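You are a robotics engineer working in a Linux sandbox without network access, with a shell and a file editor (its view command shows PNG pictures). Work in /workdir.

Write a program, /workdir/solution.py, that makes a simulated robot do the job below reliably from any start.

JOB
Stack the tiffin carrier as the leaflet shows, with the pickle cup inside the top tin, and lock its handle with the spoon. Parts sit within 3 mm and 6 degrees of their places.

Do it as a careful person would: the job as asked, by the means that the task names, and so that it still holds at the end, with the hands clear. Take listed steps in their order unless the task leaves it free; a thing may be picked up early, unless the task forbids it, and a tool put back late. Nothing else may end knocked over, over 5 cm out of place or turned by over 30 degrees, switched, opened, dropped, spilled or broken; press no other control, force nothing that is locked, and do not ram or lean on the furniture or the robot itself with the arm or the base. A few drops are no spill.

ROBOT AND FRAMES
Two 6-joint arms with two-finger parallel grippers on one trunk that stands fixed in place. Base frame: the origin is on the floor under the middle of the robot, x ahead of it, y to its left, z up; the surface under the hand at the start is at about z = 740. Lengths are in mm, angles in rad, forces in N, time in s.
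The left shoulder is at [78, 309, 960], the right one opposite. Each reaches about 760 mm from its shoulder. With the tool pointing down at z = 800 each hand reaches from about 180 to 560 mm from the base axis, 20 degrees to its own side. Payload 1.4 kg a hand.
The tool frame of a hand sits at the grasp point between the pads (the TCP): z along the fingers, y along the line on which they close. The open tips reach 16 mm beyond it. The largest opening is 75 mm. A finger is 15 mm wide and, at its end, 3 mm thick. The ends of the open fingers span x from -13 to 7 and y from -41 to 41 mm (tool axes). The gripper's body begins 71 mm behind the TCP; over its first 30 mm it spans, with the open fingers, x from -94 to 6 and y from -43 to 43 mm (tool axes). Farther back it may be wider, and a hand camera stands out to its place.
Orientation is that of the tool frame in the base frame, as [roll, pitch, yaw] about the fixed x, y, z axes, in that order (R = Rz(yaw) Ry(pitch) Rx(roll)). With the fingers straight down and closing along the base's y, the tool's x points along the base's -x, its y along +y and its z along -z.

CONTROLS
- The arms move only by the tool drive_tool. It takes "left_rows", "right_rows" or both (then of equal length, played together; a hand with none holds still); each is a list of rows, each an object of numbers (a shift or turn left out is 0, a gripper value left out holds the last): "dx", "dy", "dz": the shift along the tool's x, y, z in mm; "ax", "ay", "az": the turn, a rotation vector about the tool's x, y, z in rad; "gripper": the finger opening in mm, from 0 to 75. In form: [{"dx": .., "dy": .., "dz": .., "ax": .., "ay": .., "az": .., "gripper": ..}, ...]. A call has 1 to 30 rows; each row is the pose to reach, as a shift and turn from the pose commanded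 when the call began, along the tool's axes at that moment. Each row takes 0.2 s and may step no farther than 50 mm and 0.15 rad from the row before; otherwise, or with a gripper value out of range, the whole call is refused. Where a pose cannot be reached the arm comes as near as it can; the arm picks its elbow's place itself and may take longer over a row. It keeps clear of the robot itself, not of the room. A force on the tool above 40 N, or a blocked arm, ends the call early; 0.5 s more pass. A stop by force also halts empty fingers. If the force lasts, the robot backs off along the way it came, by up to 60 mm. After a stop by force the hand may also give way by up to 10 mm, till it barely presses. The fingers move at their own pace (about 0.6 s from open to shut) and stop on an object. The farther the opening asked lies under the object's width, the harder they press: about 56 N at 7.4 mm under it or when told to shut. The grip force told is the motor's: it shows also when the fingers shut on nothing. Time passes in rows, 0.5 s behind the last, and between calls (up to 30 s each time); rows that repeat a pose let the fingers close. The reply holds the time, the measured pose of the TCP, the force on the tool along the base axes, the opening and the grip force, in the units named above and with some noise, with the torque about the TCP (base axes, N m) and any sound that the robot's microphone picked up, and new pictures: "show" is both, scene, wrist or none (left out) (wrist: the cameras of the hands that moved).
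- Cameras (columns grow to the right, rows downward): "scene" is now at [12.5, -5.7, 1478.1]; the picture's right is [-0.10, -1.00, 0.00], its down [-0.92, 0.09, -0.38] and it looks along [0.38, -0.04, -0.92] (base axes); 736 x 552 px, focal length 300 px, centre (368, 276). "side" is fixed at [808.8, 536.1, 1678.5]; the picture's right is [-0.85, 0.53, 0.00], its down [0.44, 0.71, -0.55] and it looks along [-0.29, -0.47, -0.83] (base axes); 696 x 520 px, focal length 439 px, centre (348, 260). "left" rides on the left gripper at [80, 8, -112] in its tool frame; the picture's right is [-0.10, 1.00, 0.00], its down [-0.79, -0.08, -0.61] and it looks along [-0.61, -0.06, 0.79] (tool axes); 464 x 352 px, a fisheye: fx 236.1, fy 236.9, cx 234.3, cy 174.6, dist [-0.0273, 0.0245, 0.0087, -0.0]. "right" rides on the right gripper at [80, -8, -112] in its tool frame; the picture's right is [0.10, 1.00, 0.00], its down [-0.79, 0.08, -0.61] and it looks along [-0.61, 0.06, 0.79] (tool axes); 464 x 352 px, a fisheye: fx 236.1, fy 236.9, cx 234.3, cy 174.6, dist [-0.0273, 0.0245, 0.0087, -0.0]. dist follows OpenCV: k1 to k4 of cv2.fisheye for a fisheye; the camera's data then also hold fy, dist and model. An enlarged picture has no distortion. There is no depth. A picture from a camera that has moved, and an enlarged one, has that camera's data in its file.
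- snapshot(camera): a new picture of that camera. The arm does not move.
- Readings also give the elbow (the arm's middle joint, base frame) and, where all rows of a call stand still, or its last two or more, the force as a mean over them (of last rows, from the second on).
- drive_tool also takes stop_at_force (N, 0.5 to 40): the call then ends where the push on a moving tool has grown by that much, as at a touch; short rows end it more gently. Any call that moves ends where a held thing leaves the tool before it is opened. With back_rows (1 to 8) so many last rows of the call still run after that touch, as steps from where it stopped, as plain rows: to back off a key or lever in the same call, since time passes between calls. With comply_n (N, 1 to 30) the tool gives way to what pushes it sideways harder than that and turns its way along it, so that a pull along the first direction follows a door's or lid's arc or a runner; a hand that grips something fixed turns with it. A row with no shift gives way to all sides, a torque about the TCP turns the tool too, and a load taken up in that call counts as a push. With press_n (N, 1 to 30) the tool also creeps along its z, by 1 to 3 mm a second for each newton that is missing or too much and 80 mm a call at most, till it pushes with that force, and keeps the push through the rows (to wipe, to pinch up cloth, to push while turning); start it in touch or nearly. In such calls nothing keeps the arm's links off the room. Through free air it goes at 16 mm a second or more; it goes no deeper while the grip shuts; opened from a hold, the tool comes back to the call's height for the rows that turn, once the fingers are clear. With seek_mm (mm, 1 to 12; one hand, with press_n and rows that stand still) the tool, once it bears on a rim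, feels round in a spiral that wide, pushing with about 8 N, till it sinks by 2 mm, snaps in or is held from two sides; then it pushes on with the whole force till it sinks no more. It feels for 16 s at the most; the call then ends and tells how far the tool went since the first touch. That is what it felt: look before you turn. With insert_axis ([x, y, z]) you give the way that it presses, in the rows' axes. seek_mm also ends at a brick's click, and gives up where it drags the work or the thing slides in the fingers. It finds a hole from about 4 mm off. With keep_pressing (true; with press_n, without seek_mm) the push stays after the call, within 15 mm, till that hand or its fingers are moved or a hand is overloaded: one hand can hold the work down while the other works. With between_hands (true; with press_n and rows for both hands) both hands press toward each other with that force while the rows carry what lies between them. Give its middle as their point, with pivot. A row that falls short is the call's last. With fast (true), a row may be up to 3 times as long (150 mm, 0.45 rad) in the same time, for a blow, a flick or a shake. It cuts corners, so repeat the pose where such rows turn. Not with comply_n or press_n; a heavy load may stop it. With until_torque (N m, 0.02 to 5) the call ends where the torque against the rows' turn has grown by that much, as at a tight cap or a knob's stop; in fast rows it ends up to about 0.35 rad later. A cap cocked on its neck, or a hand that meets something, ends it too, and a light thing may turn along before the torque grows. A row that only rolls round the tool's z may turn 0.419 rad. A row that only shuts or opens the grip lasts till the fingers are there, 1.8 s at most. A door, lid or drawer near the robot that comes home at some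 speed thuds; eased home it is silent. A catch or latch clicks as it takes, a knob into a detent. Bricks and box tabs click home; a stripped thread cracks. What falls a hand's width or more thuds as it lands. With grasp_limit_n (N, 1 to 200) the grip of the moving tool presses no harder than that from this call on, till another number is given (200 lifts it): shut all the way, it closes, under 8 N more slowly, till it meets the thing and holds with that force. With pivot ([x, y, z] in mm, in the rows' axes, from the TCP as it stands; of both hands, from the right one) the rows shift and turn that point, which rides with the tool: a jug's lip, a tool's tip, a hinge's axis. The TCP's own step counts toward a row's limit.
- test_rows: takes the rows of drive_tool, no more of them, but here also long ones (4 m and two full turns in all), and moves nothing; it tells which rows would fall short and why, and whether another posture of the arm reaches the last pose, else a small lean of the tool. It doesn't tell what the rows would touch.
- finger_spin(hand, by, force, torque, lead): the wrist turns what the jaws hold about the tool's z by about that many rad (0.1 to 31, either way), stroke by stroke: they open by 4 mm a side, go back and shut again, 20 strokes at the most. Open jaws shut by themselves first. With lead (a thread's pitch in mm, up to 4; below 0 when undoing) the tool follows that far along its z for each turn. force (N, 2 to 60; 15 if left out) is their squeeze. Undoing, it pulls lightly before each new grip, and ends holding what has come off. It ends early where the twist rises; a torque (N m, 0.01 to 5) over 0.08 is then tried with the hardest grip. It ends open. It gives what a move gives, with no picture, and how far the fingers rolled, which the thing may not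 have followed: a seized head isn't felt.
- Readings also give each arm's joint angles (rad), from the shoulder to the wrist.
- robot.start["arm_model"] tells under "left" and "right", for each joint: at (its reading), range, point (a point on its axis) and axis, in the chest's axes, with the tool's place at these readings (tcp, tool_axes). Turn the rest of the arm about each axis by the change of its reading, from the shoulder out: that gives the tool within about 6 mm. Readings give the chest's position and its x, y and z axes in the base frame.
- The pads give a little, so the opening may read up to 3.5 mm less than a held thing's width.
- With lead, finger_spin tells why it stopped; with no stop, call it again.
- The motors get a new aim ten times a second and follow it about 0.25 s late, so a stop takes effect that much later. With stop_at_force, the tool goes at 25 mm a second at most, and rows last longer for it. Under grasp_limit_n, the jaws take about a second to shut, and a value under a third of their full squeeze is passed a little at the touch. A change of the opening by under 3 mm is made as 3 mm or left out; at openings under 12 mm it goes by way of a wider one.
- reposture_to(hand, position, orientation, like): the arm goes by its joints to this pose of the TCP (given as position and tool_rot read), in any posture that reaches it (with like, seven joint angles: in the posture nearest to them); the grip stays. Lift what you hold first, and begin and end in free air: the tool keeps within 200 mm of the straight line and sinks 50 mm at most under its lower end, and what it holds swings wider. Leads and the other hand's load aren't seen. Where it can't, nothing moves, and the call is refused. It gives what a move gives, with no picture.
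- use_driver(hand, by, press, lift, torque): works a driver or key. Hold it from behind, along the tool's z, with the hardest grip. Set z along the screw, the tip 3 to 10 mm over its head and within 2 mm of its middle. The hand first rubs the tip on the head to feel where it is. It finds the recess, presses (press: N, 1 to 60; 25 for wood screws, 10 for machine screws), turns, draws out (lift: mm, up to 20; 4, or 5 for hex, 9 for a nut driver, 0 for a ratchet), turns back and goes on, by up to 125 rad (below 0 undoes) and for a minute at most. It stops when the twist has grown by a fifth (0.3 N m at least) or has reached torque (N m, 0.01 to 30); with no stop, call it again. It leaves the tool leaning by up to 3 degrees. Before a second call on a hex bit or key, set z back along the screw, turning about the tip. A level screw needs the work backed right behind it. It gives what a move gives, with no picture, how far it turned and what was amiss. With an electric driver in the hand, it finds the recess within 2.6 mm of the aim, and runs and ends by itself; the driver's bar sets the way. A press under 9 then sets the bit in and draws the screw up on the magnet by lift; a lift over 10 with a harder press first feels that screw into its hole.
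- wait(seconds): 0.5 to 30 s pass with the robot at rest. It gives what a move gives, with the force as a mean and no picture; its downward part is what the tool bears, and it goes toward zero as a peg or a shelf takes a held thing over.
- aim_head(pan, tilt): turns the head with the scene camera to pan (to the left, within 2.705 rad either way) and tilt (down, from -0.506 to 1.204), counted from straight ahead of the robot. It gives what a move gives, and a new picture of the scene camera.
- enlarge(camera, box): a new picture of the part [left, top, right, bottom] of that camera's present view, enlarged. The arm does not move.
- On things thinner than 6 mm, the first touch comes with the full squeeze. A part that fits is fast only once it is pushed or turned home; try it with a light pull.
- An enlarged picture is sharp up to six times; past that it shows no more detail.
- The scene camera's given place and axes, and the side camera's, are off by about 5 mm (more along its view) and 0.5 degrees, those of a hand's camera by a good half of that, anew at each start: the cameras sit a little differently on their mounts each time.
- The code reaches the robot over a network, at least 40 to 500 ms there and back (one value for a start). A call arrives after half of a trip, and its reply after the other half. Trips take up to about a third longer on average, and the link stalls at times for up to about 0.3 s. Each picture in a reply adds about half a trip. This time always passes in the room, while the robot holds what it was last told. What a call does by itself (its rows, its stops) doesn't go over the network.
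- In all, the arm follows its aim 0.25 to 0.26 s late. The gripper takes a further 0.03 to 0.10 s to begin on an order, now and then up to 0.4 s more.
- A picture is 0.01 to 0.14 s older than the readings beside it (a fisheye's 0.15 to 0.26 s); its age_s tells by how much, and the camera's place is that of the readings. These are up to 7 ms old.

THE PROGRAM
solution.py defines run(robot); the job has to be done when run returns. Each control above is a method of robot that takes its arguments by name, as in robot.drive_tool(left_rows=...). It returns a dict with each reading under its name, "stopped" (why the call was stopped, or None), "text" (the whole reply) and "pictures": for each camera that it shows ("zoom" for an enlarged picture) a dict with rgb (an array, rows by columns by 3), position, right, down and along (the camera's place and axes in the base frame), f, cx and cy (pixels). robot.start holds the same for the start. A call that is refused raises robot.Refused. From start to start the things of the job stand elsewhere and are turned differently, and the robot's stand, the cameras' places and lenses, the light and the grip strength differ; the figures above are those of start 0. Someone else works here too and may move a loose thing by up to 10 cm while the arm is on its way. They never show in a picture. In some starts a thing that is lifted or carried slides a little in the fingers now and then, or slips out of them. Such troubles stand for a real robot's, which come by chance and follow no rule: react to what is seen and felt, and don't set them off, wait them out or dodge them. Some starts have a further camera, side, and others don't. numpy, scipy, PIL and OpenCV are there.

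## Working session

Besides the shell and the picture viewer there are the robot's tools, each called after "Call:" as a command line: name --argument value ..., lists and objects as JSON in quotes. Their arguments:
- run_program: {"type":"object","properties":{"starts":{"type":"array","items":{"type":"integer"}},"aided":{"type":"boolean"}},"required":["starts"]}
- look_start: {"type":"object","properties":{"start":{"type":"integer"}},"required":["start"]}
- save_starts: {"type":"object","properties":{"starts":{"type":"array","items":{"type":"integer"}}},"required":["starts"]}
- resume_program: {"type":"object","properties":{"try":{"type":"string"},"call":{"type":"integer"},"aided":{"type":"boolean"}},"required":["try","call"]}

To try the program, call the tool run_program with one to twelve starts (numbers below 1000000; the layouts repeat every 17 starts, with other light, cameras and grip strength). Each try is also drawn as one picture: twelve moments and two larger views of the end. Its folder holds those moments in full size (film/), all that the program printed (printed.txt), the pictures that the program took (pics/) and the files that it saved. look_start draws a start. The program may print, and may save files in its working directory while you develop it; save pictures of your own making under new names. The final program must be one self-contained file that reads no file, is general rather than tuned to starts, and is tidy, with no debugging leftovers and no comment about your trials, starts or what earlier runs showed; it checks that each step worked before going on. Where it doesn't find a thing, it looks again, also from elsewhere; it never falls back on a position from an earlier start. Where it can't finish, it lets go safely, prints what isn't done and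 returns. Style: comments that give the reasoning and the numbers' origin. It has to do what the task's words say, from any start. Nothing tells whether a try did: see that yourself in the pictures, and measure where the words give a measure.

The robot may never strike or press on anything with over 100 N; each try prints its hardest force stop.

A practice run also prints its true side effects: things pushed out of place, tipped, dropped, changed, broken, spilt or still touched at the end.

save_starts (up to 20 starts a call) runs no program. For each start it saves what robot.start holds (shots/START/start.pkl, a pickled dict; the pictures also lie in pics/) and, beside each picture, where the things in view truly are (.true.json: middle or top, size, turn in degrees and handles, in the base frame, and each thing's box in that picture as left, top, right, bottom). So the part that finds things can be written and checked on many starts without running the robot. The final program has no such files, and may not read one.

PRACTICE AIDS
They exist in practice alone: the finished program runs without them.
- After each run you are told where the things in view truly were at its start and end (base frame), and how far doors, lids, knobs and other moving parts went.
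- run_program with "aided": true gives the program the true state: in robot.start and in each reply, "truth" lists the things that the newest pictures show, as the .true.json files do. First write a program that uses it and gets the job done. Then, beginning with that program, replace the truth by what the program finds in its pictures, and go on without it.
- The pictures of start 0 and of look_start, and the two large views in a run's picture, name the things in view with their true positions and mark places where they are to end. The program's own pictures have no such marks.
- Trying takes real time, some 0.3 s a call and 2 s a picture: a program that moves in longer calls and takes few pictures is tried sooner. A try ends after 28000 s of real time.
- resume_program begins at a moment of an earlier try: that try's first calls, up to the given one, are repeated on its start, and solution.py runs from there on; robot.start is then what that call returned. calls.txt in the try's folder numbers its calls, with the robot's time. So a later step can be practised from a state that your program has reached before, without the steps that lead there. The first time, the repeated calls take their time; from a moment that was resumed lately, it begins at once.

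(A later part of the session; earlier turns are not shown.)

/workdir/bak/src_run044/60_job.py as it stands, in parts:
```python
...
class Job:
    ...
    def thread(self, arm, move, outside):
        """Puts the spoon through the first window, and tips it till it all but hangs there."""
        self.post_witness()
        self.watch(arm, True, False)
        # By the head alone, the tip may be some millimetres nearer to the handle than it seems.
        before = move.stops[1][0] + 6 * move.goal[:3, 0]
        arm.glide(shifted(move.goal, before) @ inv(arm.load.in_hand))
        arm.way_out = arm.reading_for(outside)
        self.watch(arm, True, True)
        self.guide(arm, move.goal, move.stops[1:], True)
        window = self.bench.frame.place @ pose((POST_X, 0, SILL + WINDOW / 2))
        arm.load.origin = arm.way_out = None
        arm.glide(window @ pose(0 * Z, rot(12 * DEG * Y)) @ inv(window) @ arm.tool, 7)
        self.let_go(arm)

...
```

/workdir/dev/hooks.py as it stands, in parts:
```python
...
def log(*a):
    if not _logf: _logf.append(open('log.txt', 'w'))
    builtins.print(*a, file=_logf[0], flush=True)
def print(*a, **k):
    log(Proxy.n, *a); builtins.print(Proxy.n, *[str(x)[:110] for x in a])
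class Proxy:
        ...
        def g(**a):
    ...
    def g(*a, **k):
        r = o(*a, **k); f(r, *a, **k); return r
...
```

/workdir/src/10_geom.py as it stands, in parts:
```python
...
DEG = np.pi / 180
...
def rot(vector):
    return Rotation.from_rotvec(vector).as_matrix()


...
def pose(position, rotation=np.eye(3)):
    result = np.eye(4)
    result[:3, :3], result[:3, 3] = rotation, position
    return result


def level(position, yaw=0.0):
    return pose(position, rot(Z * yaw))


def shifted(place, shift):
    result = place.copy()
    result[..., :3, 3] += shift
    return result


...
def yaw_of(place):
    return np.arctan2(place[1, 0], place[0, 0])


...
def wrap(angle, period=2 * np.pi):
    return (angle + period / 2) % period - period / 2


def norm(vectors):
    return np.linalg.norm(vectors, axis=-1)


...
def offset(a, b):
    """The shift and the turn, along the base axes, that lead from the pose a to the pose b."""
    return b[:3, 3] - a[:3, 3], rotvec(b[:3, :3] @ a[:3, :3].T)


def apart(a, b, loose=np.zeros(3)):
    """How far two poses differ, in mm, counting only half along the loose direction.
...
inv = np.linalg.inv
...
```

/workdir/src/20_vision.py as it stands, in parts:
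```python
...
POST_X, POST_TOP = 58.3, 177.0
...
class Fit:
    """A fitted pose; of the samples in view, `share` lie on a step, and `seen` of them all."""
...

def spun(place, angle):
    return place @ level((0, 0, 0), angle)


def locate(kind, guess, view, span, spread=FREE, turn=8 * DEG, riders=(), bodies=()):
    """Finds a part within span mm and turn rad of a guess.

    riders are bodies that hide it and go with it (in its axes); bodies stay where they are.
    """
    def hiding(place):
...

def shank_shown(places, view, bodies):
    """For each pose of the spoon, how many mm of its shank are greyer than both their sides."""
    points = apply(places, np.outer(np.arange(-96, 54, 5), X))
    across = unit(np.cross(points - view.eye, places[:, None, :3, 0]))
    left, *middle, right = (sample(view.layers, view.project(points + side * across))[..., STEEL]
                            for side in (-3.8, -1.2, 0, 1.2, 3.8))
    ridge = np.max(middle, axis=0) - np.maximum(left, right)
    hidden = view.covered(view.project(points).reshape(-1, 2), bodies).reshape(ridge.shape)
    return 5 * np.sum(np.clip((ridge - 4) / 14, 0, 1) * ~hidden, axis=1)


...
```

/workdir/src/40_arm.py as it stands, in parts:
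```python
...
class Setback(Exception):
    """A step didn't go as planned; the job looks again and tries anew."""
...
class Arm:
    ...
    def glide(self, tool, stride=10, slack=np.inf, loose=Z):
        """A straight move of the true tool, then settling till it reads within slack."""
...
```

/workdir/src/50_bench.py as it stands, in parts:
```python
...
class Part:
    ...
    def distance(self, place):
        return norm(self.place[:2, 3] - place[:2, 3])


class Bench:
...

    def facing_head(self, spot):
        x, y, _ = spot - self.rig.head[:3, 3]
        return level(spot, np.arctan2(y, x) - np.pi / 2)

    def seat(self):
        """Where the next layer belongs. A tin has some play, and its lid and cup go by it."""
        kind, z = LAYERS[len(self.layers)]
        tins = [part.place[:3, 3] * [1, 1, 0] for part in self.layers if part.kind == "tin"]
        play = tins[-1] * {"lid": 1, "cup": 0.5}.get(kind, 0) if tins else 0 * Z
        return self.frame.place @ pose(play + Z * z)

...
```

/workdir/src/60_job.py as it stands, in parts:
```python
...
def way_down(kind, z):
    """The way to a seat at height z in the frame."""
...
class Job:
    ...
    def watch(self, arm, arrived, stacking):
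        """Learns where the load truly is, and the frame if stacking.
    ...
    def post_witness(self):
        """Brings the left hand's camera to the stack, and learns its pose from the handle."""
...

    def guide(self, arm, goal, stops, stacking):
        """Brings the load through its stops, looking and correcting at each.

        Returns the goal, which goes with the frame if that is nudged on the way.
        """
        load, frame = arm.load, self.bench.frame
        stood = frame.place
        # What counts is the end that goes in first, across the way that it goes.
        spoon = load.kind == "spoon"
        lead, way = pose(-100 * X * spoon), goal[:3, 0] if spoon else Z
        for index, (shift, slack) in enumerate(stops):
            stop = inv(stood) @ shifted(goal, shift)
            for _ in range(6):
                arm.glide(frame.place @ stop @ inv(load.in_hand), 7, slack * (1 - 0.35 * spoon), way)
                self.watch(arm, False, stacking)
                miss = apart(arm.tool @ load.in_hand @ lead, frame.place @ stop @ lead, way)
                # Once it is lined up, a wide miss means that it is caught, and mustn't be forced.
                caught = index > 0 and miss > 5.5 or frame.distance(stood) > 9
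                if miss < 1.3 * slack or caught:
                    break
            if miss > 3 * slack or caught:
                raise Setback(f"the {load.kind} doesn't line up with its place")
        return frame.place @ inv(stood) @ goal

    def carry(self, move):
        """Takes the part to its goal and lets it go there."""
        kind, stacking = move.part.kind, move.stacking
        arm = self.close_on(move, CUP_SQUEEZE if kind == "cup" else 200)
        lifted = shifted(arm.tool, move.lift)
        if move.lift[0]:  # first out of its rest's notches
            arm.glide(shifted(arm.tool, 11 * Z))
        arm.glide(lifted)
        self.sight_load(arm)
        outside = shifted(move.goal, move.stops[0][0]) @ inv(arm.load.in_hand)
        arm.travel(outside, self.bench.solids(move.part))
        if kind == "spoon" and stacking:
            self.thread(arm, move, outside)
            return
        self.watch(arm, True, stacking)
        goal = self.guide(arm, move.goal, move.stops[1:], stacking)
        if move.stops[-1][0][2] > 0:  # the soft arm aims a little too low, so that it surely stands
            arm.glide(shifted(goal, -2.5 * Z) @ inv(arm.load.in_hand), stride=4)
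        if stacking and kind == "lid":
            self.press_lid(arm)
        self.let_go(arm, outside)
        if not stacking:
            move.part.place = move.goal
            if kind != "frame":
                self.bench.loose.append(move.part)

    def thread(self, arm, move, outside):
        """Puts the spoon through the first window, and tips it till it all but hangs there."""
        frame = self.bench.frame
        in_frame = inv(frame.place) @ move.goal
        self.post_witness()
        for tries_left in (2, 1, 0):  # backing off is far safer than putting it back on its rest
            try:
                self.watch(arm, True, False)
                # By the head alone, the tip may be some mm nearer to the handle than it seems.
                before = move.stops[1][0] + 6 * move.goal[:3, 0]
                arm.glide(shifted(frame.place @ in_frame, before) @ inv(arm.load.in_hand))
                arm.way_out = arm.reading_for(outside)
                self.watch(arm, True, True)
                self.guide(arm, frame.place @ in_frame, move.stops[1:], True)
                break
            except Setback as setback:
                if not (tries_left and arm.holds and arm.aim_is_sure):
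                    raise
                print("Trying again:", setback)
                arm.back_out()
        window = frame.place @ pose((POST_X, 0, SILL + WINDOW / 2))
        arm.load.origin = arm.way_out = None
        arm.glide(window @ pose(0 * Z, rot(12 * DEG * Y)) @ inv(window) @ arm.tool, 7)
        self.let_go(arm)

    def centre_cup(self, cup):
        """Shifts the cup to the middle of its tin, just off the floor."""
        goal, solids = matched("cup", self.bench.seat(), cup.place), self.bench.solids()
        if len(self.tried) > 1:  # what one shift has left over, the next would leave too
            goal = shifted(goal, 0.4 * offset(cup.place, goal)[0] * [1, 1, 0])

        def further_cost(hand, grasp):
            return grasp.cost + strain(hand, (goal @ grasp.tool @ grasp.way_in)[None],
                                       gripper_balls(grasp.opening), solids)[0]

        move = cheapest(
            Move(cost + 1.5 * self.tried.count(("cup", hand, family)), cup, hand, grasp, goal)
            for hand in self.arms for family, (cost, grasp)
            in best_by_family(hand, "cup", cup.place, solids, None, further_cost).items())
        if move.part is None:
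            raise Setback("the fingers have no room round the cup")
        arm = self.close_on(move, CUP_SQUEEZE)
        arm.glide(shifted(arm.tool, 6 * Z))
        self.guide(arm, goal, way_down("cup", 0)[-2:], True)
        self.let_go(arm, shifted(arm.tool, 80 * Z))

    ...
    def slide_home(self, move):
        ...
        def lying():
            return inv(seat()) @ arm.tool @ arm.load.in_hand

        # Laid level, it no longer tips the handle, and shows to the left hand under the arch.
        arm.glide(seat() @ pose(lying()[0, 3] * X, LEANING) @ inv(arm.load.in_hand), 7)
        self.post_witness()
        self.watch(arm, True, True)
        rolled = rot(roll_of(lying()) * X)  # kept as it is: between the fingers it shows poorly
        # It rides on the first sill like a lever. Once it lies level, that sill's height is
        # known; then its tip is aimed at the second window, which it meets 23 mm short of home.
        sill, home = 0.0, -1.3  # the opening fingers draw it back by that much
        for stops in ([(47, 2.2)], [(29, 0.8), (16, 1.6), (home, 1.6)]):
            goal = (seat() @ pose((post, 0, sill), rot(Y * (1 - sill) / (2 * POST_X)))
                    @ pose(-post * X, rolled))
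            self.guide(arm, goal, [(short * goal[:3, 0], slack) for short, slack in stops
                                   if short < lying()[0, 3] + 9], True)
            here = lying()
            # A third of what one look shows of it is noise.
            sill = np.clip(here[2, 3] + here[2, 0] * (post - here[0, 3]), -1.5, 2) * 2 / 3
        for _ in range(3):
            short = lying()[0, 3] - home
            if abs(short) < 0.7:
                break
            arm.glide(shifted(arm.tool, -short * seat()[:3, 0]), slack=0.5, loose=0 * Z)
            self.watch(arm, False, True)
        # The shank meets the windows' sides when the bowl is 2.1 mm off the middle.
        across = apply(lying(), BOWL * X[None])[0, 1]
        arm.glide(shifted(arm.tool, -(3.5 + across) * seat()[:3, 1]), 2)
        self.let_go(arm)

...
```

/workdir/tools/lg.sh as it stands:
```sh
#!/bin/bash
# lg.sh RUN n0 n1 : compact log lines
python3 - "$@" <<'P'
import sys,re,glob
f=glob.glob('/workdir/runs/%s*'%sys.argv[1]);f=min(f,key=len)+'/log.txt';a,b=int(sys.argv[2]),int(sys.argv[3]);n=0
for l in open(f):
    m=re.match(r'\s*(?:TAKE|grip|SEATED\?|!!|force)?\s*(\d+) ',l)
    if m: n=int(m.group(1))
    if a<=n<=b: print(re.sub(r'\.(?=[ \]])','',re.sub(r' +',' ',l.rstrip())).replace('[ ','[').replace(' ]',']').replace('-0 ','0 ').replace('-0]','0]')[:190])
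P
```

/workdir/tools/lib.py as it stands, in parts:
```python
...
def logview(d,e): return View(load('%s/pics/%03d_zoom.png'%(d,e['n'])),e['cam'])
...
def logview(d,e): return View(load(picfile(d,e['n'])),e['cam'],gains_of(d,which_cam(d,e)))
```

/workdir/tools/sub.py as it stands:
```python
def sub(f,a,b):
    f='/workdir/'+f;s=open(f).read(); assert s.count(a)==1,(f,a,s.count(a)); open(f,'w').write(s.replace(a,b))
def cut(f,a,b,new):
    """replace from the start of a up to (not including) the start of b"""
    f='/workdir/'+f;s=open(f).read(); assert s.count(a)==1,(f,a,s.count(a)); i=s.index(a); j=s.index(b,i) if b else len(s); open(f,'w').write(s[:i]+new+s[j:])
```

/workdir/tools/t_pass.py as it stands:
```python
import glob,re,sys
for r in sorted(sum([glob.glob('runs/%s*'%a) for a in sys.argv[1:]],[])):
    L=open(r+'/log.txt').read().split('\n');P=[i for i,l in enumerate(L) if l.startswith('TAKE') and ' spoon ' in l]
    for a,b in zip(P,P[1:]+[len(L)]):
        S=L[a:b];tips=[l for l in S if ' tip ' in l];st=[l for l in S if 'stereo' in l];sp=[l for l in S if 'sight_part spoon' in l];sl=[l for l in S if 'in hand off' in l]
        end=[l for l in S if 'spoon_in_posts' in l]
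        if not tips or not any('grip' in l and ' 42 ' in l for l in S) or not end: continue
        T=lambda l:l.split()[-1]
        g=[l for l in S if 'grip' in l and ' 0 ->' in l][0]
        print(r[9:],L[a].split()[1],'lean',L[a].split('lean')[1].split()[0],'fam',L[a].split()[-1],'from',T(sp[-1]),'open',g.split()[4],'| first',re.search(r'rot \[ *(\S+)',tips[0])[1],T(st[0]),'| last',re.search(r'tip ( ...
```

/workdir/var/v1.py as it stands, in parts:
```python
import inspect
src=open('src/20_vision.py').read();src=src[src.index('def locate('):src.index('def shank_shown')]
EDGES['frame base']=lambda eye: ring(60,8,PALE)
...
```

View /workdir/view/a.png

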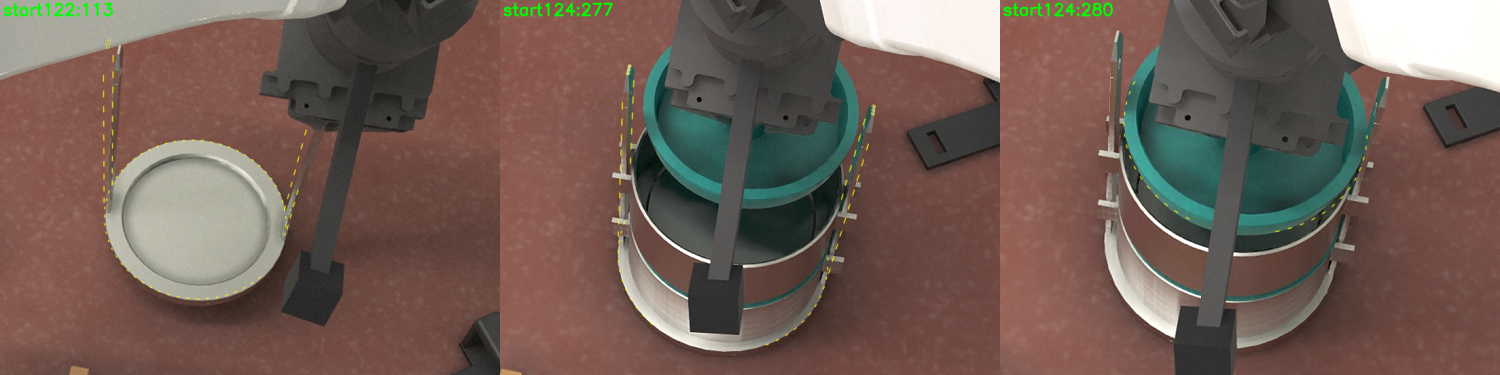

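```bash
cd /workdir; tools/lg.sh 046_start124 680 711 | grep -v "watch frame" | cut -c1-150; echo;  tools/lg.sh 046_start129 556 583 | grep -v "watch frame" | cut -c1-150
```

```text
 680 watch spoon 0.97/0.58 [410 -64.9 900.1] t1.2 y-92 d[-1.4 0.5 1.9] r[0 0.3 0] F[-3 -2 -1] T 408 -66 896 y-93 t4
 681 stereo spoon 0.83/0.49 [411.5 -65.9 897.8] t1.3 y-92 d[1.5 -1.1 -2.3] r[0.2 0 0.1] F[-3 -2 -1] T 408 -66 896 y-93 t4
 tip [-53.6 0.5 1] bowl [125.4 0.4 -0.5] rot [1.3 0.5 0] shown 80
 686 watch spoon 0.96/0.58 [410.4 -48.3 899.9] t1.2 y-93 d[-0.8 1.2 1.9] r[0.2 0.3 -0.7] F[2 0 1] T 407 -49 898 y-93 t4
 687 stereo spoon 0.85/0.46 [411 -48.9 899] t1.5 y-92 d[0.6 -0.5 -0.9] r[0.6 0 0.4] F[2 0 1] T 407 -49 898 y-93 t4
 tip [-70.6 -0.1 3.1] bowl [108.3 -1 -0.1] rot [1.2 1 -0.3] shown 75
 691 watch spoon 0.96/0.56 [409.8 -47.1 899.7] t1.1 y-93 d[-1.6 1.6 2.5] r[0.1 0.4 -0.5] F[0 0 -1] T 407 -48 897 y-92 t5
 692 stereo spoon 0.86/0.46 [410.5 -47.7 898.7] t1.7 y-92 d[0.6 -0.6 -1] r[0.8 0 0.6] F[0 0 -1] T 407 -48 897 y-92 t5
 tip [-71.7 -1.3 3.7] bowl [107.2 -1.4 -1] rot [1 1.5 -0.1] shown 70
 696 watch spoon 0.96/0.59 [410.9 -49.3 899.1] t1.1 y-93 d[0.1 0.1 2.1] r[0.1 0.3 -0.7] F[-2 0 -1] T 408 -50 897 y-92 t5
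 697 stereo spoon 0.85/0.48 [411.2 -50 898.7] t1.8 y-92 d[0.3 -0.7 -0.4] r[1 0 0.7] F[-2 0 -1] T 408 -50 897 y-92 t5
 tip [-69.4 -0.4 3.6] bowl [109.5 -0.5 -1] rot [1.1 1.5 0] shown 75
 701 watch spoon 0.96/0.56 [410.6 -47.8 900.3] t1.2 y-93 d[-1.4 0.4 2.2] r[0.1 0.2 -0.3] F[2 1 0] T 408 -49 897 y-92 t6
 702 stereo spoon 0.85/0.46 [411.1 -47.9 899.5] t2.0 y-92 d[0.5 -0.1 -0.7] r[1.1 0 0.7] F[2 1 0] T 408 -49 897 y-92 t6
 tip [-71.6 -1.1 4.8] bowl [107.3 -0.3 -0.5] rot [1.2 1.7 0.2] shown 75
 706 watch spoon 0.91/0.53 [412.2 -48.1 898.8] t1.2 y-93 d[0.6 0.1 1] r[0.2 0.3 -0.6] F[-2 0 0] T 408 -49 897 y-92 t6
 707 stereo spoon 0.84/0.46 [411.6 -48.3 899.7] t1.6 y-92 d[-0.6 -0.2 0.9] r[0.6 0 0.4] F[-2 0 0] T 408 -49 897 y-92 t6
 tip [-71.2 0.2 4.1] bowl [107.8 -0.4 0.4] rot [1.2 1.2 -0.2] shown 75
 709 watch spoon 0.93/0.55 [412.6 -47.7 899] t1.4 y-93 d[0.2 0.1 1] r[0.2 0.2 -0.5] F[2 0 0] T 409 -49 897 y-92 t6
 710 stereo spoon 0.86/0.47 [412.4 -47.8 899.3] t2.2 y-92 d[-0.2 -0.1 0.3] r[1.1 0 0.7] F[2 0 0] T 409 -49 897 y-92 t6
 tip [-71.6 0.4 5] bowl [107.3 0.5 -1] rot [1.3 1.9 0] shown 75
710 Trying again: the spoon doesn't line up with its place

 559 watch spoon 0.99/0.58 [368.9 -46.7 899.2] t1.2 y-91 d[-1.4 1.7 2.6] r[0 0.4 -0.3] F[1 0 0] T 368 -45 897 y-91 t3
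 560 stereo spoon 0.83/0.44 [369.7 -47.4 898] t1.7 y-91 d[0.7 -0.6 -1.2] r[0.9 0 0.5] F[1 0 0] T 368 -45 897 y-91 t3
 tip [-72.5 -1.1 2.8] bowl [106.5 -0.6 -1.5] rot [-1 1.4 0.2] shown 75
 564 watch spoon 0.98/0.58 [370.7 -48.4 899.9] t0.7 y-91 d[-1.3 1.2 2.6] r[0 0.3 -0.4] F[0 0 0] T 369 -46 897 y-91 t3
 565 stereo spoon 0.90/0.49 [371.3 -48.9 898.8] t1.0 y-91 d[0.6 -0.4 -1.1] r[0.4 0 0.2] F[0 0 0] T 369 -46 897 y-91 t3
 tip [-71 1 2.5] bowl [108 0.4 0.1] rot [-0.5 0.8 -0.2] shown 75
 569 watch spoon 0.99/0.58 [368.7 -48.5 899.9] t0.9 y-91 d[-1.3 0.8 2.9] r[0 0.3 -0.5] F[0 0 -2] T 368 -46 897 y-91 t4
 570 stereo spoon 0.90/0.48 [369.5 -49.2 898.5] t1.7 y-91 d[0.8 -0.6 -1.4] r[1 0 0.6] F[0 0 -2] T 368 -46 897 y-91 t4
 tip [-70.7 -1 3.6] bowl [108.3 -1.1 -1.2] rot [-0.7 1.5 0] shown 75
 573 watch spoon 0.97/0.57 [370.8 -48.9 899.4] t0.9 y-92 d[0.4 -0.1 2.1] r[0.1 0.2 -0.8] F[-2 0 -1] T 369 -47 897 y-91 t4
 574 stereo spoon 0.90/0.49 [371.2 -48.9 898.7] t1.8 y-91 d[0.5 0 -0.7] r[1 0 0.6] F[-2 0 -1] T 369 -47 897 y-91 t4
 tip [-70.9 1.2 4.1] bowl [108 0.3 -1.3] rot [-0.5 1.7 -0.3] shown 75
 576 watch spoon 0.95/0.56 [370.2 -49.3 899] t1.1 y-91 d[-0.5 0.1 1.5] r[0.1 0.3 -0.3] F[-2 0 -2] T 369 -47 897 y-91 t4
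 577 stereo spoon 0.89/0.48 [370.6 -49.3 898.5] t1.6 y-91 d[0.3 0 -0.6] r[0.6 0 0.4] F[-2 0 -2] T 369 -47 897 y-91 t4
 tip [-70.5 0.3 3.2] bowl [108.4 -0.1 -1] rot [-0.8 1.3 -0.1] shown 75
 581 watch spoon 0.95/0.55 [369.6 -49.1 898.9] t1.2 y-91 d[-0.3 0.2 1.7] r[0.2 0.3 -0.7] F[2 1 0] T 368 -47 897 y-91 t4
 582 stereo spoon 0.90/0.49 [369.7 -49.2 898.7] t2.0 y-91 d[0.1 -0.1 -0.1] r[1.1 0 0.6] F[2 1 0] T 368 -47 897 y-91 t4
 tip [-70.6 -0.8 4.2] bowl [108.3 -0.6 -1.3] rot [-0.9 1.8 0.1] shown 75
582 Trying again: the spoon doesn't line up with its place
```

```bash
cd /workdir; python3 - <<'E'
exec(open('tools/sub.py').read())
cut('src/60_job.py','    def guide(self','    def carry(self','''    def guide(self, arm, goal, stops, stacking):
        """Brings the load through its stops, looking and correcting at each.

        goal() is asked anew after each look, for the frame may be nudged on the way.
        """
        load, frame = arm.load, self.bench.frame
        stood, end = frame.place, goal()
        # What counts is the end that goes in first, across the way that it goes.
        spoon = load.kind == "spoon"
        lead, way = pose(-100 * X * spoon), end[:3, 0] if spoon else Z
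        for index, (shift, slack) in enumerate(stops):
            for _ in range(6):
                arm.glide(shifted(end, shift) @ inv(load.in_hand), 7,
                          slack * (1 - 0.35 * spoon), way)
                self.watch(arm, False, stacking)
                end = goal()
                miss = apart(arm.tool @ load.in_hand @ lead, shifted(end, shift) @ lead, way)
                # Once it is lined up, a wide miss means that it is caught, and mustn't be forced.
                caught = index > 0 and miss > 5.5 or frame.distance(stood) > 9
                if miss < 1.3 * slack or caught:
                    break
            if miss > 3 * slack or caught:
                raise Setback(f"the {load.kind} doesn't line up with its place")

''')
sub('src/60_job.py','''        if kind == "spoon" and stacking:
            self.thread(arm, move, outside)
            return
        self.watch(arm, True, stacking)
        goal = self.guide(arm, move.goal, move.stops[1:], stacking)
        if move.stops[-1][0][2] > 0:  # the soft arm aims a little too low, so that it surely stands
            arm.glide(shifted(goal, -2.5 * Z) @ inv(arm.load.in_hand), stride=4)''','''        if kind == "spoon" and stacking:
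            self.thread(arm, move, outside)
            return
        self.watch(arm, True, stacking)
        self.guide(arm, goal, move.stops[1:], stacking)
        if move.stops[-1][0][2] > 0:  # the soft arm aims a little too low, so that it surely stands
            arm.glide(shifted(goal(), -2.5 * Z) @ inv(arm.load.in_hand), stride=4)''')
sub('src/60_job.py','''        kind, stacking = move.part.kind, move.stacking
''','''        kind, stacking, goal = move.part.kind, move.stacking, self.bench.with_frame(move.goal)
''')
sub('src/60_job.py','''        frame = self.bench.frame
        in_frame = inv(frame.place) @ move.goal
        self.post_witness()''','''        goal = self.bench.with_frame(move.goal)
        self.post_witness()''')
sub('src/60_job.py','shifted(frame.place @ in_frame, before)','shifted(goal(), before)')
sub('src/60_job.py','self.guide(arm, frame.place @ in_frame, move.stops[1:], True)','self.guide(arm, goal, move.stops[1:], True)')
sub('src/60_job.py','window = frame.place @ pose(','window = self.bench.frame.place @ pose(')
sub('src/60_job.py','self.guide(arm, goal, way_down("cup", 0)[-2:], True)','self.guide(arm, self.bench.with_frame(goal), way_down("cup", 0)[-2:], True)')
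cut('src/60_job.py','        # It rides on the first sill like a lever.','        for _ in range(3):\n            short = lying()','''        sill, home = 0.0, -1.3  # the opening fingers draw it back by that much

        def goal():
            """It rides on the first sill like a lever, so each look tells how high that is."""
            nonlocal sill
            here = lying()
            sill = (sill + np.clip(here[2, 3] + here[2, 0] * (post - here[0, 3]), -1.5, 2)) / 2
            return (seat() @ pose((post, 0, sill), rot(Y * (1 - sill) / (2 * POST_X)))
                    @ pose(-post * X, rolled))

        # Its tip meets the second window 23 mm short of home.
        stops = (47, 2.2), (29, 0.8), (16, 1.6), (home, 1.6)
        self.guide(arm, goal, [(short * seat()[:3, 0], slack) for short, slack in stops
                               if short < lying()[0, 3] + 9], True)
''')
sub('src/50_bench.py','''    def facing_head(self, spot):''','''    def with_frame(self, place):
        """A function that tells where this pose has got to, if it goes with the frame."""
        in_frame = inv(self.frame.place) @ place
        return lambda: self.frame.place @ in_frame

    def facing_head(self, spot):''')
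E
cat tools/sub.py; grep -n "def slide_home" -A42 src/60_job.py; python3 tools/t_pass.py 046_start123 046_start121 046_start131 2>&1 | tail -30 | cut -c1-200
```

```text
def sub(f,a,b):
    f='/workdir/'+f;s=open(f).read(); assert s.count(a)==1,(f,a,s.count(a)); open(f,'w').write(s.replace(a,b))
def cut(f,a,b,new):
    """replace from the start of a up to (not including) the start of b"""
    f='/workdir/'+f;s=open(f).read(); assert s.count(a)==1,(f,a,s.count(a)); i=s.index(a); j=s.index(b,i) if b else len(s); open(f,'w').write(s[:i]+new+s[j:])
565:    def slide_home(self, move):
566-        """Steers the spoon into the second post, pinching its bowl so lightly that it pivots."""
567-        arm, seat = self.close_on(move, 8), self.bench.spoon_seat
568-        arm.load.origin = None
569-        post = POST_X - SPOON_SEAT[0, 3]
570-
571-        def lying():
572-            return inv(seat()) @ arm.tool @ arm.load.in_hand
573-
574-        # Laid level, it no longer tips the handle, and shows to the left hand under the arch.
575-        arm.glide(seat() @ pose(lying()[0, 3] * X, LEANING) @ inv(arm.load.in_hand), 7)
576-        self.post_witness()
577-        self.watch(arm, True, True)
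578-        rolled = rot(roll_of(lying()) * X)  # kept as it is: between the fingers it shows poorly
579-        sill, home = 0.0, -1.3  # the opening fingers draw it back by that much
580-
581-        def goal():
582-            """It rides on the first sill like a lever, so each look tells how high that is."""
583-            nonlocal sill
584-            here = lying()
585-            sill = (sill + np.clip(here[2, 3] + here[2, 0] * (post - here[0, 3]), -1.5, 2)) / 2
586-            return (seat() @ pose((post, 0, sill), rot(Y * (1 - sill) / (2 * POST_X)))
587-                    @ pose(-post * X, rolled))
588-
589-        # Its tip meets the second window 23 mm short of home.
590-        stops = (47, 2.2), (29, 0.8), (16, 1.6), (home, 1.6)
591-        self.guide(arm, goal, [(short * seat()[:3, 0], slack) for short, slack in stops
592-                               if short < lying()[0, 3] + 9], True)
593-        for _ in range(3):
594-            short = lying()[0, 3] - home
595-            if abs(short) < 0.7:
596-                break
597-            arm.glide(shifted(arm.tool, -short * seat()[:3, 0]), slack=0.5, loose=0 * Z)
598-            self.watch(arm, False, True)
599-        # The shank meets the windows' sides when the bowl is 2.1 mm off the middle.
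600-        across = apply(lying(), BOWL * X[None])[0, 1]
601-        arm.glide(shifted(arm.tool, -(3.5 + across) * seat()[:3, 1]), 2)
602-        self.let_go(arm)
603-
604-    def recover(self):
605-        """Sets down whatever is held where it came from, and parks the hands, a free one first."""
606-        for arm in sorted(self.arms.values(), key=lambda arm: bool(arm.load)):
607-            load = arm.load
start121 499 lean 30 fam 0 from t23 open 27.4 | first -1.5 t3 | last [-100.7   -0.8    2.3] bowl [78.3 -0.3  0.5] rot [-1.8  0.6  0.2] t3 => t15 
start121 539 lean 30 fam 0 from t15 open 27.3 | first -2.6 t3 | last [-101.1   -0.1    2.5] bowl [77.8  2.1 -0.8] rot [-2.5  1.1  0.7] t3 => t15 
start121 570 lean 30 fam 0 from t15 open 27.3 | first -2.4 t3 | last [-101.1    1.1    1. ] bowl [77.9 -0.2 -0.2] rot [-2.8  0.4 -0.4] t3 => t4 
start123 478 lean 0 fam 0 from t48 open 26.8 | first 3.6 t4 | last [-101.2   -0.     1.4] bowl [77.8 -0.1 -0.6] rot [ 3.7  0.6 -0.1] t4 => t8 
start123 544 lean 30 fam 0 from t8 open 27.1 | first -1.3 t2 | last [-101.5    0.4    1.8] bowl [77.5  0.4 -0. ] rot [-1.4  0.6 -0. ] t3 => t15 
start123 575 lean 30 fam 0 from t15 open 26.9 | first -1.8 t3 | last [-101.4    1.2    1.7] bowl [77.6 -0.3  0.6] rot [-1.9  0.4 -0.5] t3 => t15 
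start123 605 lean 30 fam 0 from t15 open 26.8 | first 0.9 t3 | last [-100.7    0.4    1.5] bowl [78.3  1.1  0.8] rot [0.1 0.2 0.2] t3 => t15 
start123 635 lean 30 fam 0 from t15 open 27.1 | first 4.3 t3 | last [-101.5    1.9    0.6] bowl [77.5  0.8  0.4] rot [ 4.4  0.1 -0.3] t4 => t11 
start123 678 lean 30 fam 0 from t11 open 27.1 | first -0.5 t6 | last [-101.5    0.    -0. ] bowl [77.5  0.1  1.9] rot [-0.4 -0.6  0. ] t7 => t15 
start123 702 lean 30 fam 0 from t15 open 27.1 | first -0.4 t2 | last [-101.3    0.6    1.8] bowl [77.7 -0.5  1.5] rot [-0.7  0.1 -0.4] t3 => t15 
start123 726 lean 30 fam 0 from t15 open 27.2 | first 1. t3 | last [-101.3    1.1    1.7] bowl [77.7  0.7  0.9] rot [ 1.   0.3 -0.1] t3 => t15 
start131 648 lean 0 fam 0 from t48 open 26.2 | first 2.5 t3 | last [-101.5    0.5    2.3] bowl [77.4 -0.1  0.7] rot [ 2.4  0.5 -0.2] t3 => t15 
start131 695 lean 30 fam 0 from t15 open 27.0 | first 3.2 t3 | last [-101.9    0.2    2.6] bowl [77.  -0.3  0.6] rot [ 3.4  0.6 -0.2] t3 => t15 
start131 721 lean 30 fam 0 from t15 open 27.0 | first -1.8 t2 | last [-100.8    1.     2.2] bowl [78.1  1.2 -1.7] rot [-2.4  1.3  0.1] t2 => t3 
```

```bash
cd /workdir; cat tools/t_pass.py; python3 tools/t_pass.py $(cd runs; ls -d 04[3456]_*) 2>/dev/null > var/pass.txt; python3 - <<'E'
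import re,numpy as np
R=[]
for l in open('/workdir/var/pass.txt'):
    m=re.match(r'start(\d+) (\d+) lean (\d+) fam (\S+) from t(\d+) open ([\d.]+) \| first (\S+) t(\d+) \| last \[(.*?)\] bowl \[(.*?)\] rot \[(.*?)\] t(\d+) => t(\d+)',l)
    if m: R.append([float(x) for g in m.groups() for x in g.split()])
R=np.array(R);names='start n lean fam from open first ft tx ty tz bx by bz rx ry rz t out'.split()
ok=R[:,-1]<=5;print(len(R),ok.mean())
for i,nm in enumerate(names[2:-1],2):
    q=np.quantile(R[:,i],[.25,.5,.75]);b=np.digitize(R[:,i],q,right=True)
    print(nm,q.round(1),[('%.2f/%d'%(ok[b==k].mean(),(b==k).sum()) if (b==k).any() else '-') for k in range(4)])
print(np.unique(R[:,-1],return_counts=True))
E
```

```text
import glob,re,sys
for r in sorted(sum([glob.glob('runs/%s*'%a) for a in sys.argv[1:]],[])):
    L=open(r+'/log.txt').read().split('\n');P=[i for i,l in enumerate(L) if l.startswith('TAKE') and ' spoon ' in l]
    for a,b in zip(P,P[1:]+[len(L)]):
        S=L[a:b];tips=[l for l in S if ' tip ' in l];st=[l for l in S if 'stereo' in l];sp=[l for l in S if 'sight_part spoon' in l];sl=[l for l in S if 'in hand off' in l]
        end=[l for l in S if 'spoon_in_posts' in l]
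        if not tips or not any('grip' in l and ' 42 ' in l for l in S) or not end: continue
        T=lambda l:l.split()[-1]
        g=[l for l in S if 'grip' in l and ' 0 ->' in l][0]
        print(r[9:],L[a].split()[1],'lean',L[a].split('lean')[1].split()[0],'fam',L[a].split()[-1],'from',T(sp[-1]),'open',g.split()[4],'| first',re.search(r'rot \[ *(\S+)',tips[0])[1],T(st[0]),'| last',re.search(r'tip (.*) shown',tips[-1])[1],T(st[-1]),'=>',T(end[-1]),'AGAIN' if any('Trying' in l for l in S) else '')
83 0.5903614457831325
lean [30. 30. 30.] ['0.59/83', '-', '-', '-']
fam [0. 0. 0.] ['0.59/83', '-', '-', '-']
from [15. 21. 23.] ['0.61/38', '1.00/4', '0.62/21', '0.45/20']
open [27.  27.1 27.2] ['0.47/38', '0.53/17', '0.90/10', '0.72/18']
first [-1.5  0.5  2.6] ['0.64/22', '0.67/21', '0.68/19', '0.38/21']
ft [3. 3. 4.] ['0.62/47', '-', '0.62/21', '0.47/15']
tx [-101.5 -101.2 -101. ] ['0.65/26', '0.56/25', '0.50/12', '0.60/20']
ty [-0.1  0.4  1. ] ['0.64/22', '0.46/24', '0.58/19', '0.72/18']
tz [0.6 1.5 2.3] ['0.70/23', '0.74/19', '0.35/20', '0.57/21']
bx [77.5 77.8 78. ] ['0.65/26', '0.54/26', '0.50/10', '0.62/21']
by [-0.4  0.2  0.8] ['0.57/21', '0.65/23', '0.55/20', '0.58/19']
bz [-1.2  0.   0.7] ['0.71/21', '0.64/22', '0.52/21', '0.47/19']
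rx [-1.4  0.1  2.4] ['0.67/21', '0.57/21', '0.75/20', '0.38/21']
ry [0.1 0.5 1. ] ['0.57/23', '0.60/20', '0.62/21', '0.58/19']
rz [-0.2  0.   0.1] ['0.63/30', '0.20/15', '0.89/19', '0.53/19']
t [3. 3. 4.] ['0.64/45', '-', '0.65/31', '0.00/7']
(array([ 2.,  3.,  4.,  5.,  6.,  7.,  8., 11., 12., 15., 22., 23.]), array([ 1, 15, 20, 13,  5,  1,  2,  1,  1, 21,  2,  1]))
```

```bash
cd /workdir; cat tools/t_drop.py; python3 tools/t_drop.py '041_*' 043_start83 044_start110 | cut -c1-220 | head -40; grep -n "def roll_of" -B1 -A4 src/10_geom.py; sed -n '265,290p' src/30_plan.py
```

```text
exec(open('/workdir/tools/state.py').read())
ims=[]
for d in sorted(sum((glob.glob('runs/'+g) for g in sys.argv[1:]),[])):
    try: L=pickle.load(open(d+'/log.pkl','rb'))
    except: continue
    seen=set();first=None
    for e in L:
        if 'fit' in e and e['kind'].startswith('spoon') and e.get('truth'):
            t=[t for t in e['truth'] if t['name']=='locking spoon']
            if not t: continue
            t=t[0];key=(*t['centre'],t['yaw'],t['tilt']);first=first or key
            if t['centre'][2]<800 and norm(np.subtract(key,first))>4 and norm(e['guess'][:2,3]-t['centre'][:2])<45 and e['a'][0]>15:
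                cam='head' if e['cam'][2,3]>1300 else e['who']
                if (key,cam) in seen: continue
                seen.add((key,cam));print(d[5:],e['n'],cam,key,'%.2f'%e['share'])
041_start68 585 head (321.0, -97.0, 744.0, -92.0, 176) 0.68
041_start68 587 sight_part (321.0, -97.0, 744.0, -92.0, 176) 0.64
041_start68 774 head (317.0, -97.0, 744.0, -91.0, 176) 0.79
041_start68 776 sight_part (317.0, -97.0, 744.0, -91.0, 176) 0.62
041_start69 588 head (272.0, 88.0, 744.0, -102.0, 176) 0.77
041_start69 590 sight_part (272.0, 88.0, 744.0, -102.0, 176) 0.86
041_start69 632 head (270.0, 87.0, 744.0, -102.0, 176) 0.86
041_start69 634 sight_part (270.0, 87.0, 744.0, -102.0, 176) 0.84
041_start70 569 head (260.0, 99.0, 762.0, -95.0, 15) 0.81
041_start70 571 sight_part (260.0, 99.0, 762.0, -95.0, 15) 0.96
041_start71 610 head (235.0, -33.0, 757.0, -100.0, 9) 0.64
041_start71 612 sight_part (235.0, -33.0, 757.0, -100.0, 9) 0.86
041_start73 593 head (292.0, 46.0, 771.0, -94.0, 23) 0.62
041_start73 595 sight_part (292.0, 46.0, 771.0, -94.0, 23) 0.96
041_start79 556 head (240.0, 19.0, 756.0, -91.0, 172) 0.82
041_start79 558 sight_part (240.0, 19.0, 756.0, -91.0, 172) 0.78
043_start83 646 examine (203.0, 44.0, 762.0, -113.0, 45) 0.48
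043_start83 677 sight_part (203.0, 44.0, 762.0, -113.0, 45) 0.57
044_start110 539 examine (178.0, 205.0, 763.0, -87.0, 15) 0.73
044_start110 543 sight_part (178.0, 205.0, 763.0, -87.0, 15) 0.93
044_start110 571 examine (178.0, 204.0, 763.0, -88.0, 15) 0.77
044_start110 575 sight_part (178.0, 204.0, 763.0, -88.0, 15) 0.95
044_start110 602 examine (178.0, 204.0, 764.0, -88.0, 45) 0.63
044_start110 606 sight_part (178.0, 204.0, 764.0, -88.0, 45) 0.59
49-
50:def roll_of(place):
51-    return np.arctan2(place[2, 1], place[2, 2])
52-
53-
54-def tilt_of(place):
                              + 4 * np.exp((LEAST_GAP - np.maximum(gap, 0)) / 6)
                              + 4 * np.exp((18 - spare) / 12) + np.maximum(18 - spare, 0), np.inf)
    return cost


def own_cost(_, grasp):
    return grasp.cost


def best_by_family(hand, kind, place, solids, entry=None, further_cost=lambda *_: 0):
    """For each family, (cost, grasp) of its best grasp on a part at this place.

    entry lists the shifts from the place through which the held part has to come to it.
    """
    best = {}
    for opening in {grasp.opening for grasp in GRASPS[kind]}:
        grasps = [grasp for grasp in GRASPS[kind] if grasp.opening == opening]
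        sweeps = place @ np.array([grasp.tool @ grasp.way_in for grasp in grasps])
        if entry is not None:
            ends = np.vstack([entry, 0 * Z])
            sweeps = np.stack([shifted(sweeps[:, -1], shift)
                               for shift in [*ends, *(ends[1:] + ends[:-1]) / 2]], axis=1)
        for grasp, cost in zip(grasps, strain(hand, sweeps, gripper_balls(opening), solids)):
            lowest = best.get(grasp.family, (np.inf,))[0]
            if cost < lowest and (cost := cost + further_cost(hand, grasp)) < lowest:
                best[grasp.family] = cost, grasp
```

```bash
cd /workdir; cp -r src bak/src_preEF; sed -n '1,25p' src/10_geom.py; grep -n "^class Solid" -A22 src/30_plan.py; grep -n "^def clearance" -A32 src/30_plan.py; python3 - <<'E'
exec(open('tools/sub.py').read())
sub('src/20_vision.py','''def shank_shown(''','''def locate_rolled(kind, guess, *search):
    """Finds a loose spoon. If it has fallen it may lie on any side, but that takes more proof."""
    best, least = Fit(guess), 0.0
    for roll in (0, -30, 30, -60, 60):
        fit = locate(kind, rolled(guess, roll * DEG), *search)
        if fit.share > least and fit.seen > 0.22:
            best, least = fit, fit.share + 0.08 * (roll == 0)
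        if not 0.35 < best.share < 0.85:
            break
    return best


def shank_shown(''')
sub('src/20_vision.py','''def spun(place, angle):
    return place @ level((0, 0, 0), angle)


''','')
sub('src/10_geom.py','''def roll_of(place):''','''def spun(place, angle):
    return place @ level((0, 0, 0), angle)


def rolled(place, angle):
    return place @ pose(0 * X, rot(angle * X))


def roll_of(place):''')
E
grep -n "pose(0 \* X, rot(.*\* X))\|rolled" src/*.py
cat > tools/t_rolled.py <<'E'
import os;os.environ['OMP_NUM_THREADS']=os.environ['OPENBLAS_NUM_THREADS']='1'
exec(open('/workdir/tools/lib.py').read())
import multiprocessing
cv2.setNumThreads(0)
J=[]
for d in sorted(g for a in sys.argv[1:] for g in glob.glob('runs/'+a)):
    seen=set()
    try: L=pickle.load(open(d+'/log.pkl','rb'))
    except: continue
    for e in L:
        if e.get('kind','').startswith('spoon') and e['who'] in('sight_part','examine') and e['a'][0]>15 and e['guess'][2,3]<790 and e.get('truth'):
            t=[t for t in e['truth'] if t['name']=='locking spoon'];t=t[0] if t else dict(centre=[0,0,0],tilt=0,yaw=0)
            key=(*t['centre'],t['tilt'],e['who'],e['cam'][2,3]>1300,*np.rint(e['guess'][:2,3]/30))
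            if key not in seen: seen.add(key);J.append((d,e,t))
def one(i):
    d,e,t=J[i];k='spoon' if e['cam'][2,3]>1300 else 'spoon on table';v=logview(d,e);a=(*e['a'],e['k']['riders'],e['k']['bodies'])
    f=locate(k,e['guess'],v,*a);g=locate_rolled(k,e['guess'],v,*a) if .35<f.share<.85 else f
    return f,g
R=multiprocessing.Pool().map(one,range(len(J)));n=0
for (d,e,t),(f,g) in zip(J,R):
    a,b=offset(e['guess'],g.place);there=norm(e['guess'][:2,3]-t['centre'][:2])<45
    if g.share!=f.share or there and (abs(t['tilt']-15)>2 or norm(b)>12*DEG):
        print(d[5:],e['n'],'head' if e['cam'][2,3]>1300 else e['who'],'' if there else 'ABSENT','z%d t%d dyaw %d'%(t['centre'][2],t['tilt'],wrap(yaw_of(g.place)-t['yaw']*DEG)/DEG),'%.2f->%.2f/%.2f roll %d pitch %d'%(f.share,g.share,g.seen,roll_of(g.place)/DEG,-g.place[2,0]/DEG),a)
print(len(J))
E
time python3 tools/t_rolled.py '041_*' '04[3456]_*' 2>&1 | tail -60
```

```text
import contextlib
import itertools
import re

import cv2
import numpy as np
from scipy.spatial.transform import Rotation

# ---------------------------------------------------------------- geometry
# Poses are 4 x 4 matrices in the base frame; lengths in mm, angles in rad.

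DEG = np.pi / 180
X, Y, Z = np.eye(3)
FINGERS_DOWN = np.diag([-1.0, 1.0, -1.0])


def rot(vector):
    return Rotation.from_rotvec(vector).as_matrix()


def rotvec(matrix):
    return Rotation.from_matrix(matrix).as_rotvec()


def pose(position, rotation=np.eye(3)):
94:class Solid:
95-    """An obstacle: a box, or with a bore an upright tube (bore 0: a cylinder)."""
96-
97-    def __init__(self, place, middle, half, bore=None):
98-        self.place, self.half, self.bore = place @ pose(middle), np.array(half, float), bore
99-
100-    def distance(self, points):
101-        local = np.abs((points - self.place[:3, 3]) @ self.place[:3, :3])
102-        if self.bore is None:
103-            beyond = local - self.half
104-        else:
105-            radius = np.hypot(local[..., 0], local[..., 1])
106-            wall = np.maximum(radius - self.half[0], self.bore - radius)
107-            beyond = np.stack([wall, local[..., 2] - self.half[2]], axis=-1)
108-        return norm(np.maximum(beyond, 0)) + np.minimum(beyond.max(axis=-1), 0)
109-
110-
111-def block(x0, x1, y0, y1, z0, z1):
112-    low, high = np.array([x0, y0, z0]), np.array([x1, y1, z1])
113-    return Solid(np.eye(4), (low + high) / 2, (high - low) / 2)
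114-
115-
116-def part_solids(kind, place):
161:def clearance(hand, tools, balls, solids):
162-    """At each tool pose, the least gap that the arm and the balls on its tool leave."""
163-    points, radii = apply(tools, balls[:, :3]), balls[:, 3]
164-    # Fingertips and held parts may come right down to the table; larger balls may not.
165-    over_table = (points[..., 2] - radii - TABLE + np.where(radii < 13, 25, 0)).min(axis=1)
166-    return np.minimum.reduce([over_table, least_gaps(points, radii, solids),
167-                              least_gaps(link_points(hand, tools), LINK_RADIUS, solids)])
168-
169-
170-class Grasp:
171-    """A way to hold a part. Grasps of one family differ only by the part's symmetry."""
172-
173-    def __init__(self, kind, family, point, depth, yaw, lean, cost, roll=0.0, span=None):
174-        """The fingers' lowest corner lies depth under the point, their overlap centred on it."""
175-        self.family, self.lean, self.cost = (family, lean), lean, cost
176-        self.width, self.opening = span or SPANS[kind]
177-        axes = tool_axes(yaw, lean, roll)
178-        down, ahead = rot(Y * lean) @ Z, rot(Y * lean) @ X
179-        outline = np.array([(5, 0, -64), (5, 0, 16), (-7, 0, 16), (-50, 0, -31)], float)
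180-        rise = (outline[1] - outline) @ down
181-        middle = (np.interp(depth, rise[1::-1], outline[1::-1] @ ahead)
182-                  + np.interp(depth, rise[1:], outline[1:] @ ahead)) / 2
183-        self.pad = middle * ahead + (outline[1] @ down - depth) * down
184-        self.tool = pose(point - axes @ self.pad, axes)  # in the part's axes
185-        # The way in has two stops: just over the part, and before that one drawn back along
186-        # the fingers, from where the hand's camera sees the part beyond the fingertips.
187-        top = POST_TOP if kind == "frame" else HEIGHT[kind]
188-        back = -Z / np.cos(lean)
189-        over = (back if kind == "frame" else -down) * (top - point[2] + depth + 8)
190-        self.way_in = np.array([pose(over + 32 * back), pose(over), np.eye(4)])
191-
192-
193-# The opening that the fingers read on each part, and the opening with which they come to it.
src/10_geom.py:54:def rolled(place, angle):
src/10_geom.py:55:    return place @ pose(0 * X, rot(angle * X))
src/20_vision.py:476:def locate_rolled(kind, guess, *search):
src/20_vision.py:480:        fit = locate(kind, rolled(guess, roll * DEG), *search)
src/30_plan.py:235:        # The spoon by its shank, as near the bowl as the rest's block at x = 31 allows; rolled
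src/50_bench.py:29:    return place @ pose(0 * X, rot((roll - roll_of(place)) * X))
src/50_bench.py:283:                guess = guess @ pose(0 * X, rot(roll * DEG * X))
src/60_job.py:559:        move = Move(0, spoon, "right", grasp, spoon.place @ pose(0 * X, rot(turn * X)))
src/60_job.py:578:        rolled = rot(roll_of(lying()) * X)  # kept as it is: between the fingers it shows poorly
src/60_job.py:587:                    @ pose(-post * X, rolled))
041_start68 585 head  z744 t176 dyaw -1 0.68->0.68/0.68 roll 0 pitch 0 [ 0.7 -1.3  0. ]
041_start68 587 sight_part  z744 t176 dyaw -3 0.77->0.77/0.77 roll -1 pitch 2 [ 3.8  0.1 -1.3]
041_start68 774 head  z744 t176 dyaw 0 0.79->0.79/0.79 roll 0 pitch 0 [-0.2 -0.8 -0. ]
041_start68 776 sight_part  z744 t176 dyaw -2 0.68->0.68/0.68 roll -8 pitch 0 [ -1.5   9.9 -24. ]
041_start69 588 head  z744 t176 dyaw 0 0.78->0.78/0.78 roll 0 pitch 0 [ 0.6 -0.2  0. ]
041_start69 590 sight_part  z744 t176 dyaw 0 0.90->0.90/0.90 roll -2 pitch 1 [-0.6  2.8 -0.1]
041_start69 632 head  z744 t176 dyaw 0 0.86->0.86/0.86 roll 0 pitch 0 [-0.8 -3.7  0. ]
041_start69 634 sight_part  z744 t176 dyaw 0 0.90->0.90/0.90 roll 5 pitch 1 [-0.7  3.6 -0.2]
041_start70 571 sight_part  z762 t15 dyaw 2 0.92->0.92/0.54 roll -6 pitch 7 [-7.5  7.9 15.7]
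041_start71 610 head  z757 t9 dyaw -2 0.65->0.73/0.73 roll -14 pitch 0 [-0.4 -0.8 -0. ]
041_start71 612 sight_part  z757 t9 dyaw 4 0.96->0.96/0.96 roll 0 pitch 8 [-0.8  4.7  1. ]
041_start73 593 head  z771 t23 dyaw -6 0.62->0.79/0.79 roll -14 pitch 0 [-0.7  2.   0. ]
041_start73 595 sight_part  z771 t23 dyaw 6 0.93->0.93/0.62 roll -9 pitch 18 [-6.7 15.  22.7]
041_start79 556 head  z756 t172 dyaw -2 0.82->0.82/0.82 roll 0 pitch 0 [-1.8 -2.8 -0. ]
041_start79 558 sight_part  z756 t172 dyaw -2 0.86->0.86/0.77 roll 1 pitch 7 [ -3.5 -14.3  11.4]
043_start83 599 head ABSENT z762 t45 dyaw 10 0.39->0.00/0.00 roll 0 pitch 0 [0. 0. 0.]
043_start83 646 examine  z762 t45 dyaw 179 0.48->0.70/0.70 roll 71 pitch -1 [-5.5 -5.7  8.8]
043_start83 677 sight_part  z762 t45 dyaw 0 0.57->0.82/0.71 roll 45 pitch 4 [-12.7  10.6   2.9]
044_start110 602 examine  z764 t45 dyaw 0 0.63->0.63/0.63 roll 35 pitch 2 [-0.2 -2.6  7.5]
044_start110 606 sight_part  z764 t45 dyaw 8 0.60->0.79/0.79 roll 46 pitch -4 [-12.5   8.4  -1.2]
044_start110 624 sight_part  z764 t45 dyaw 5 0.27->0.27/0.17 roll 14 pitch -1 [-31.1 -24.3 -33.8]
044_start110 638 examine  z764 t45 dyaw 0 0.64->0.64/0.64 roll 35 pitch -1 [ 0.  -3.5  4.6]
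376
real	1m25.876s
user	2m36.076s
sys	0m2.145s
```

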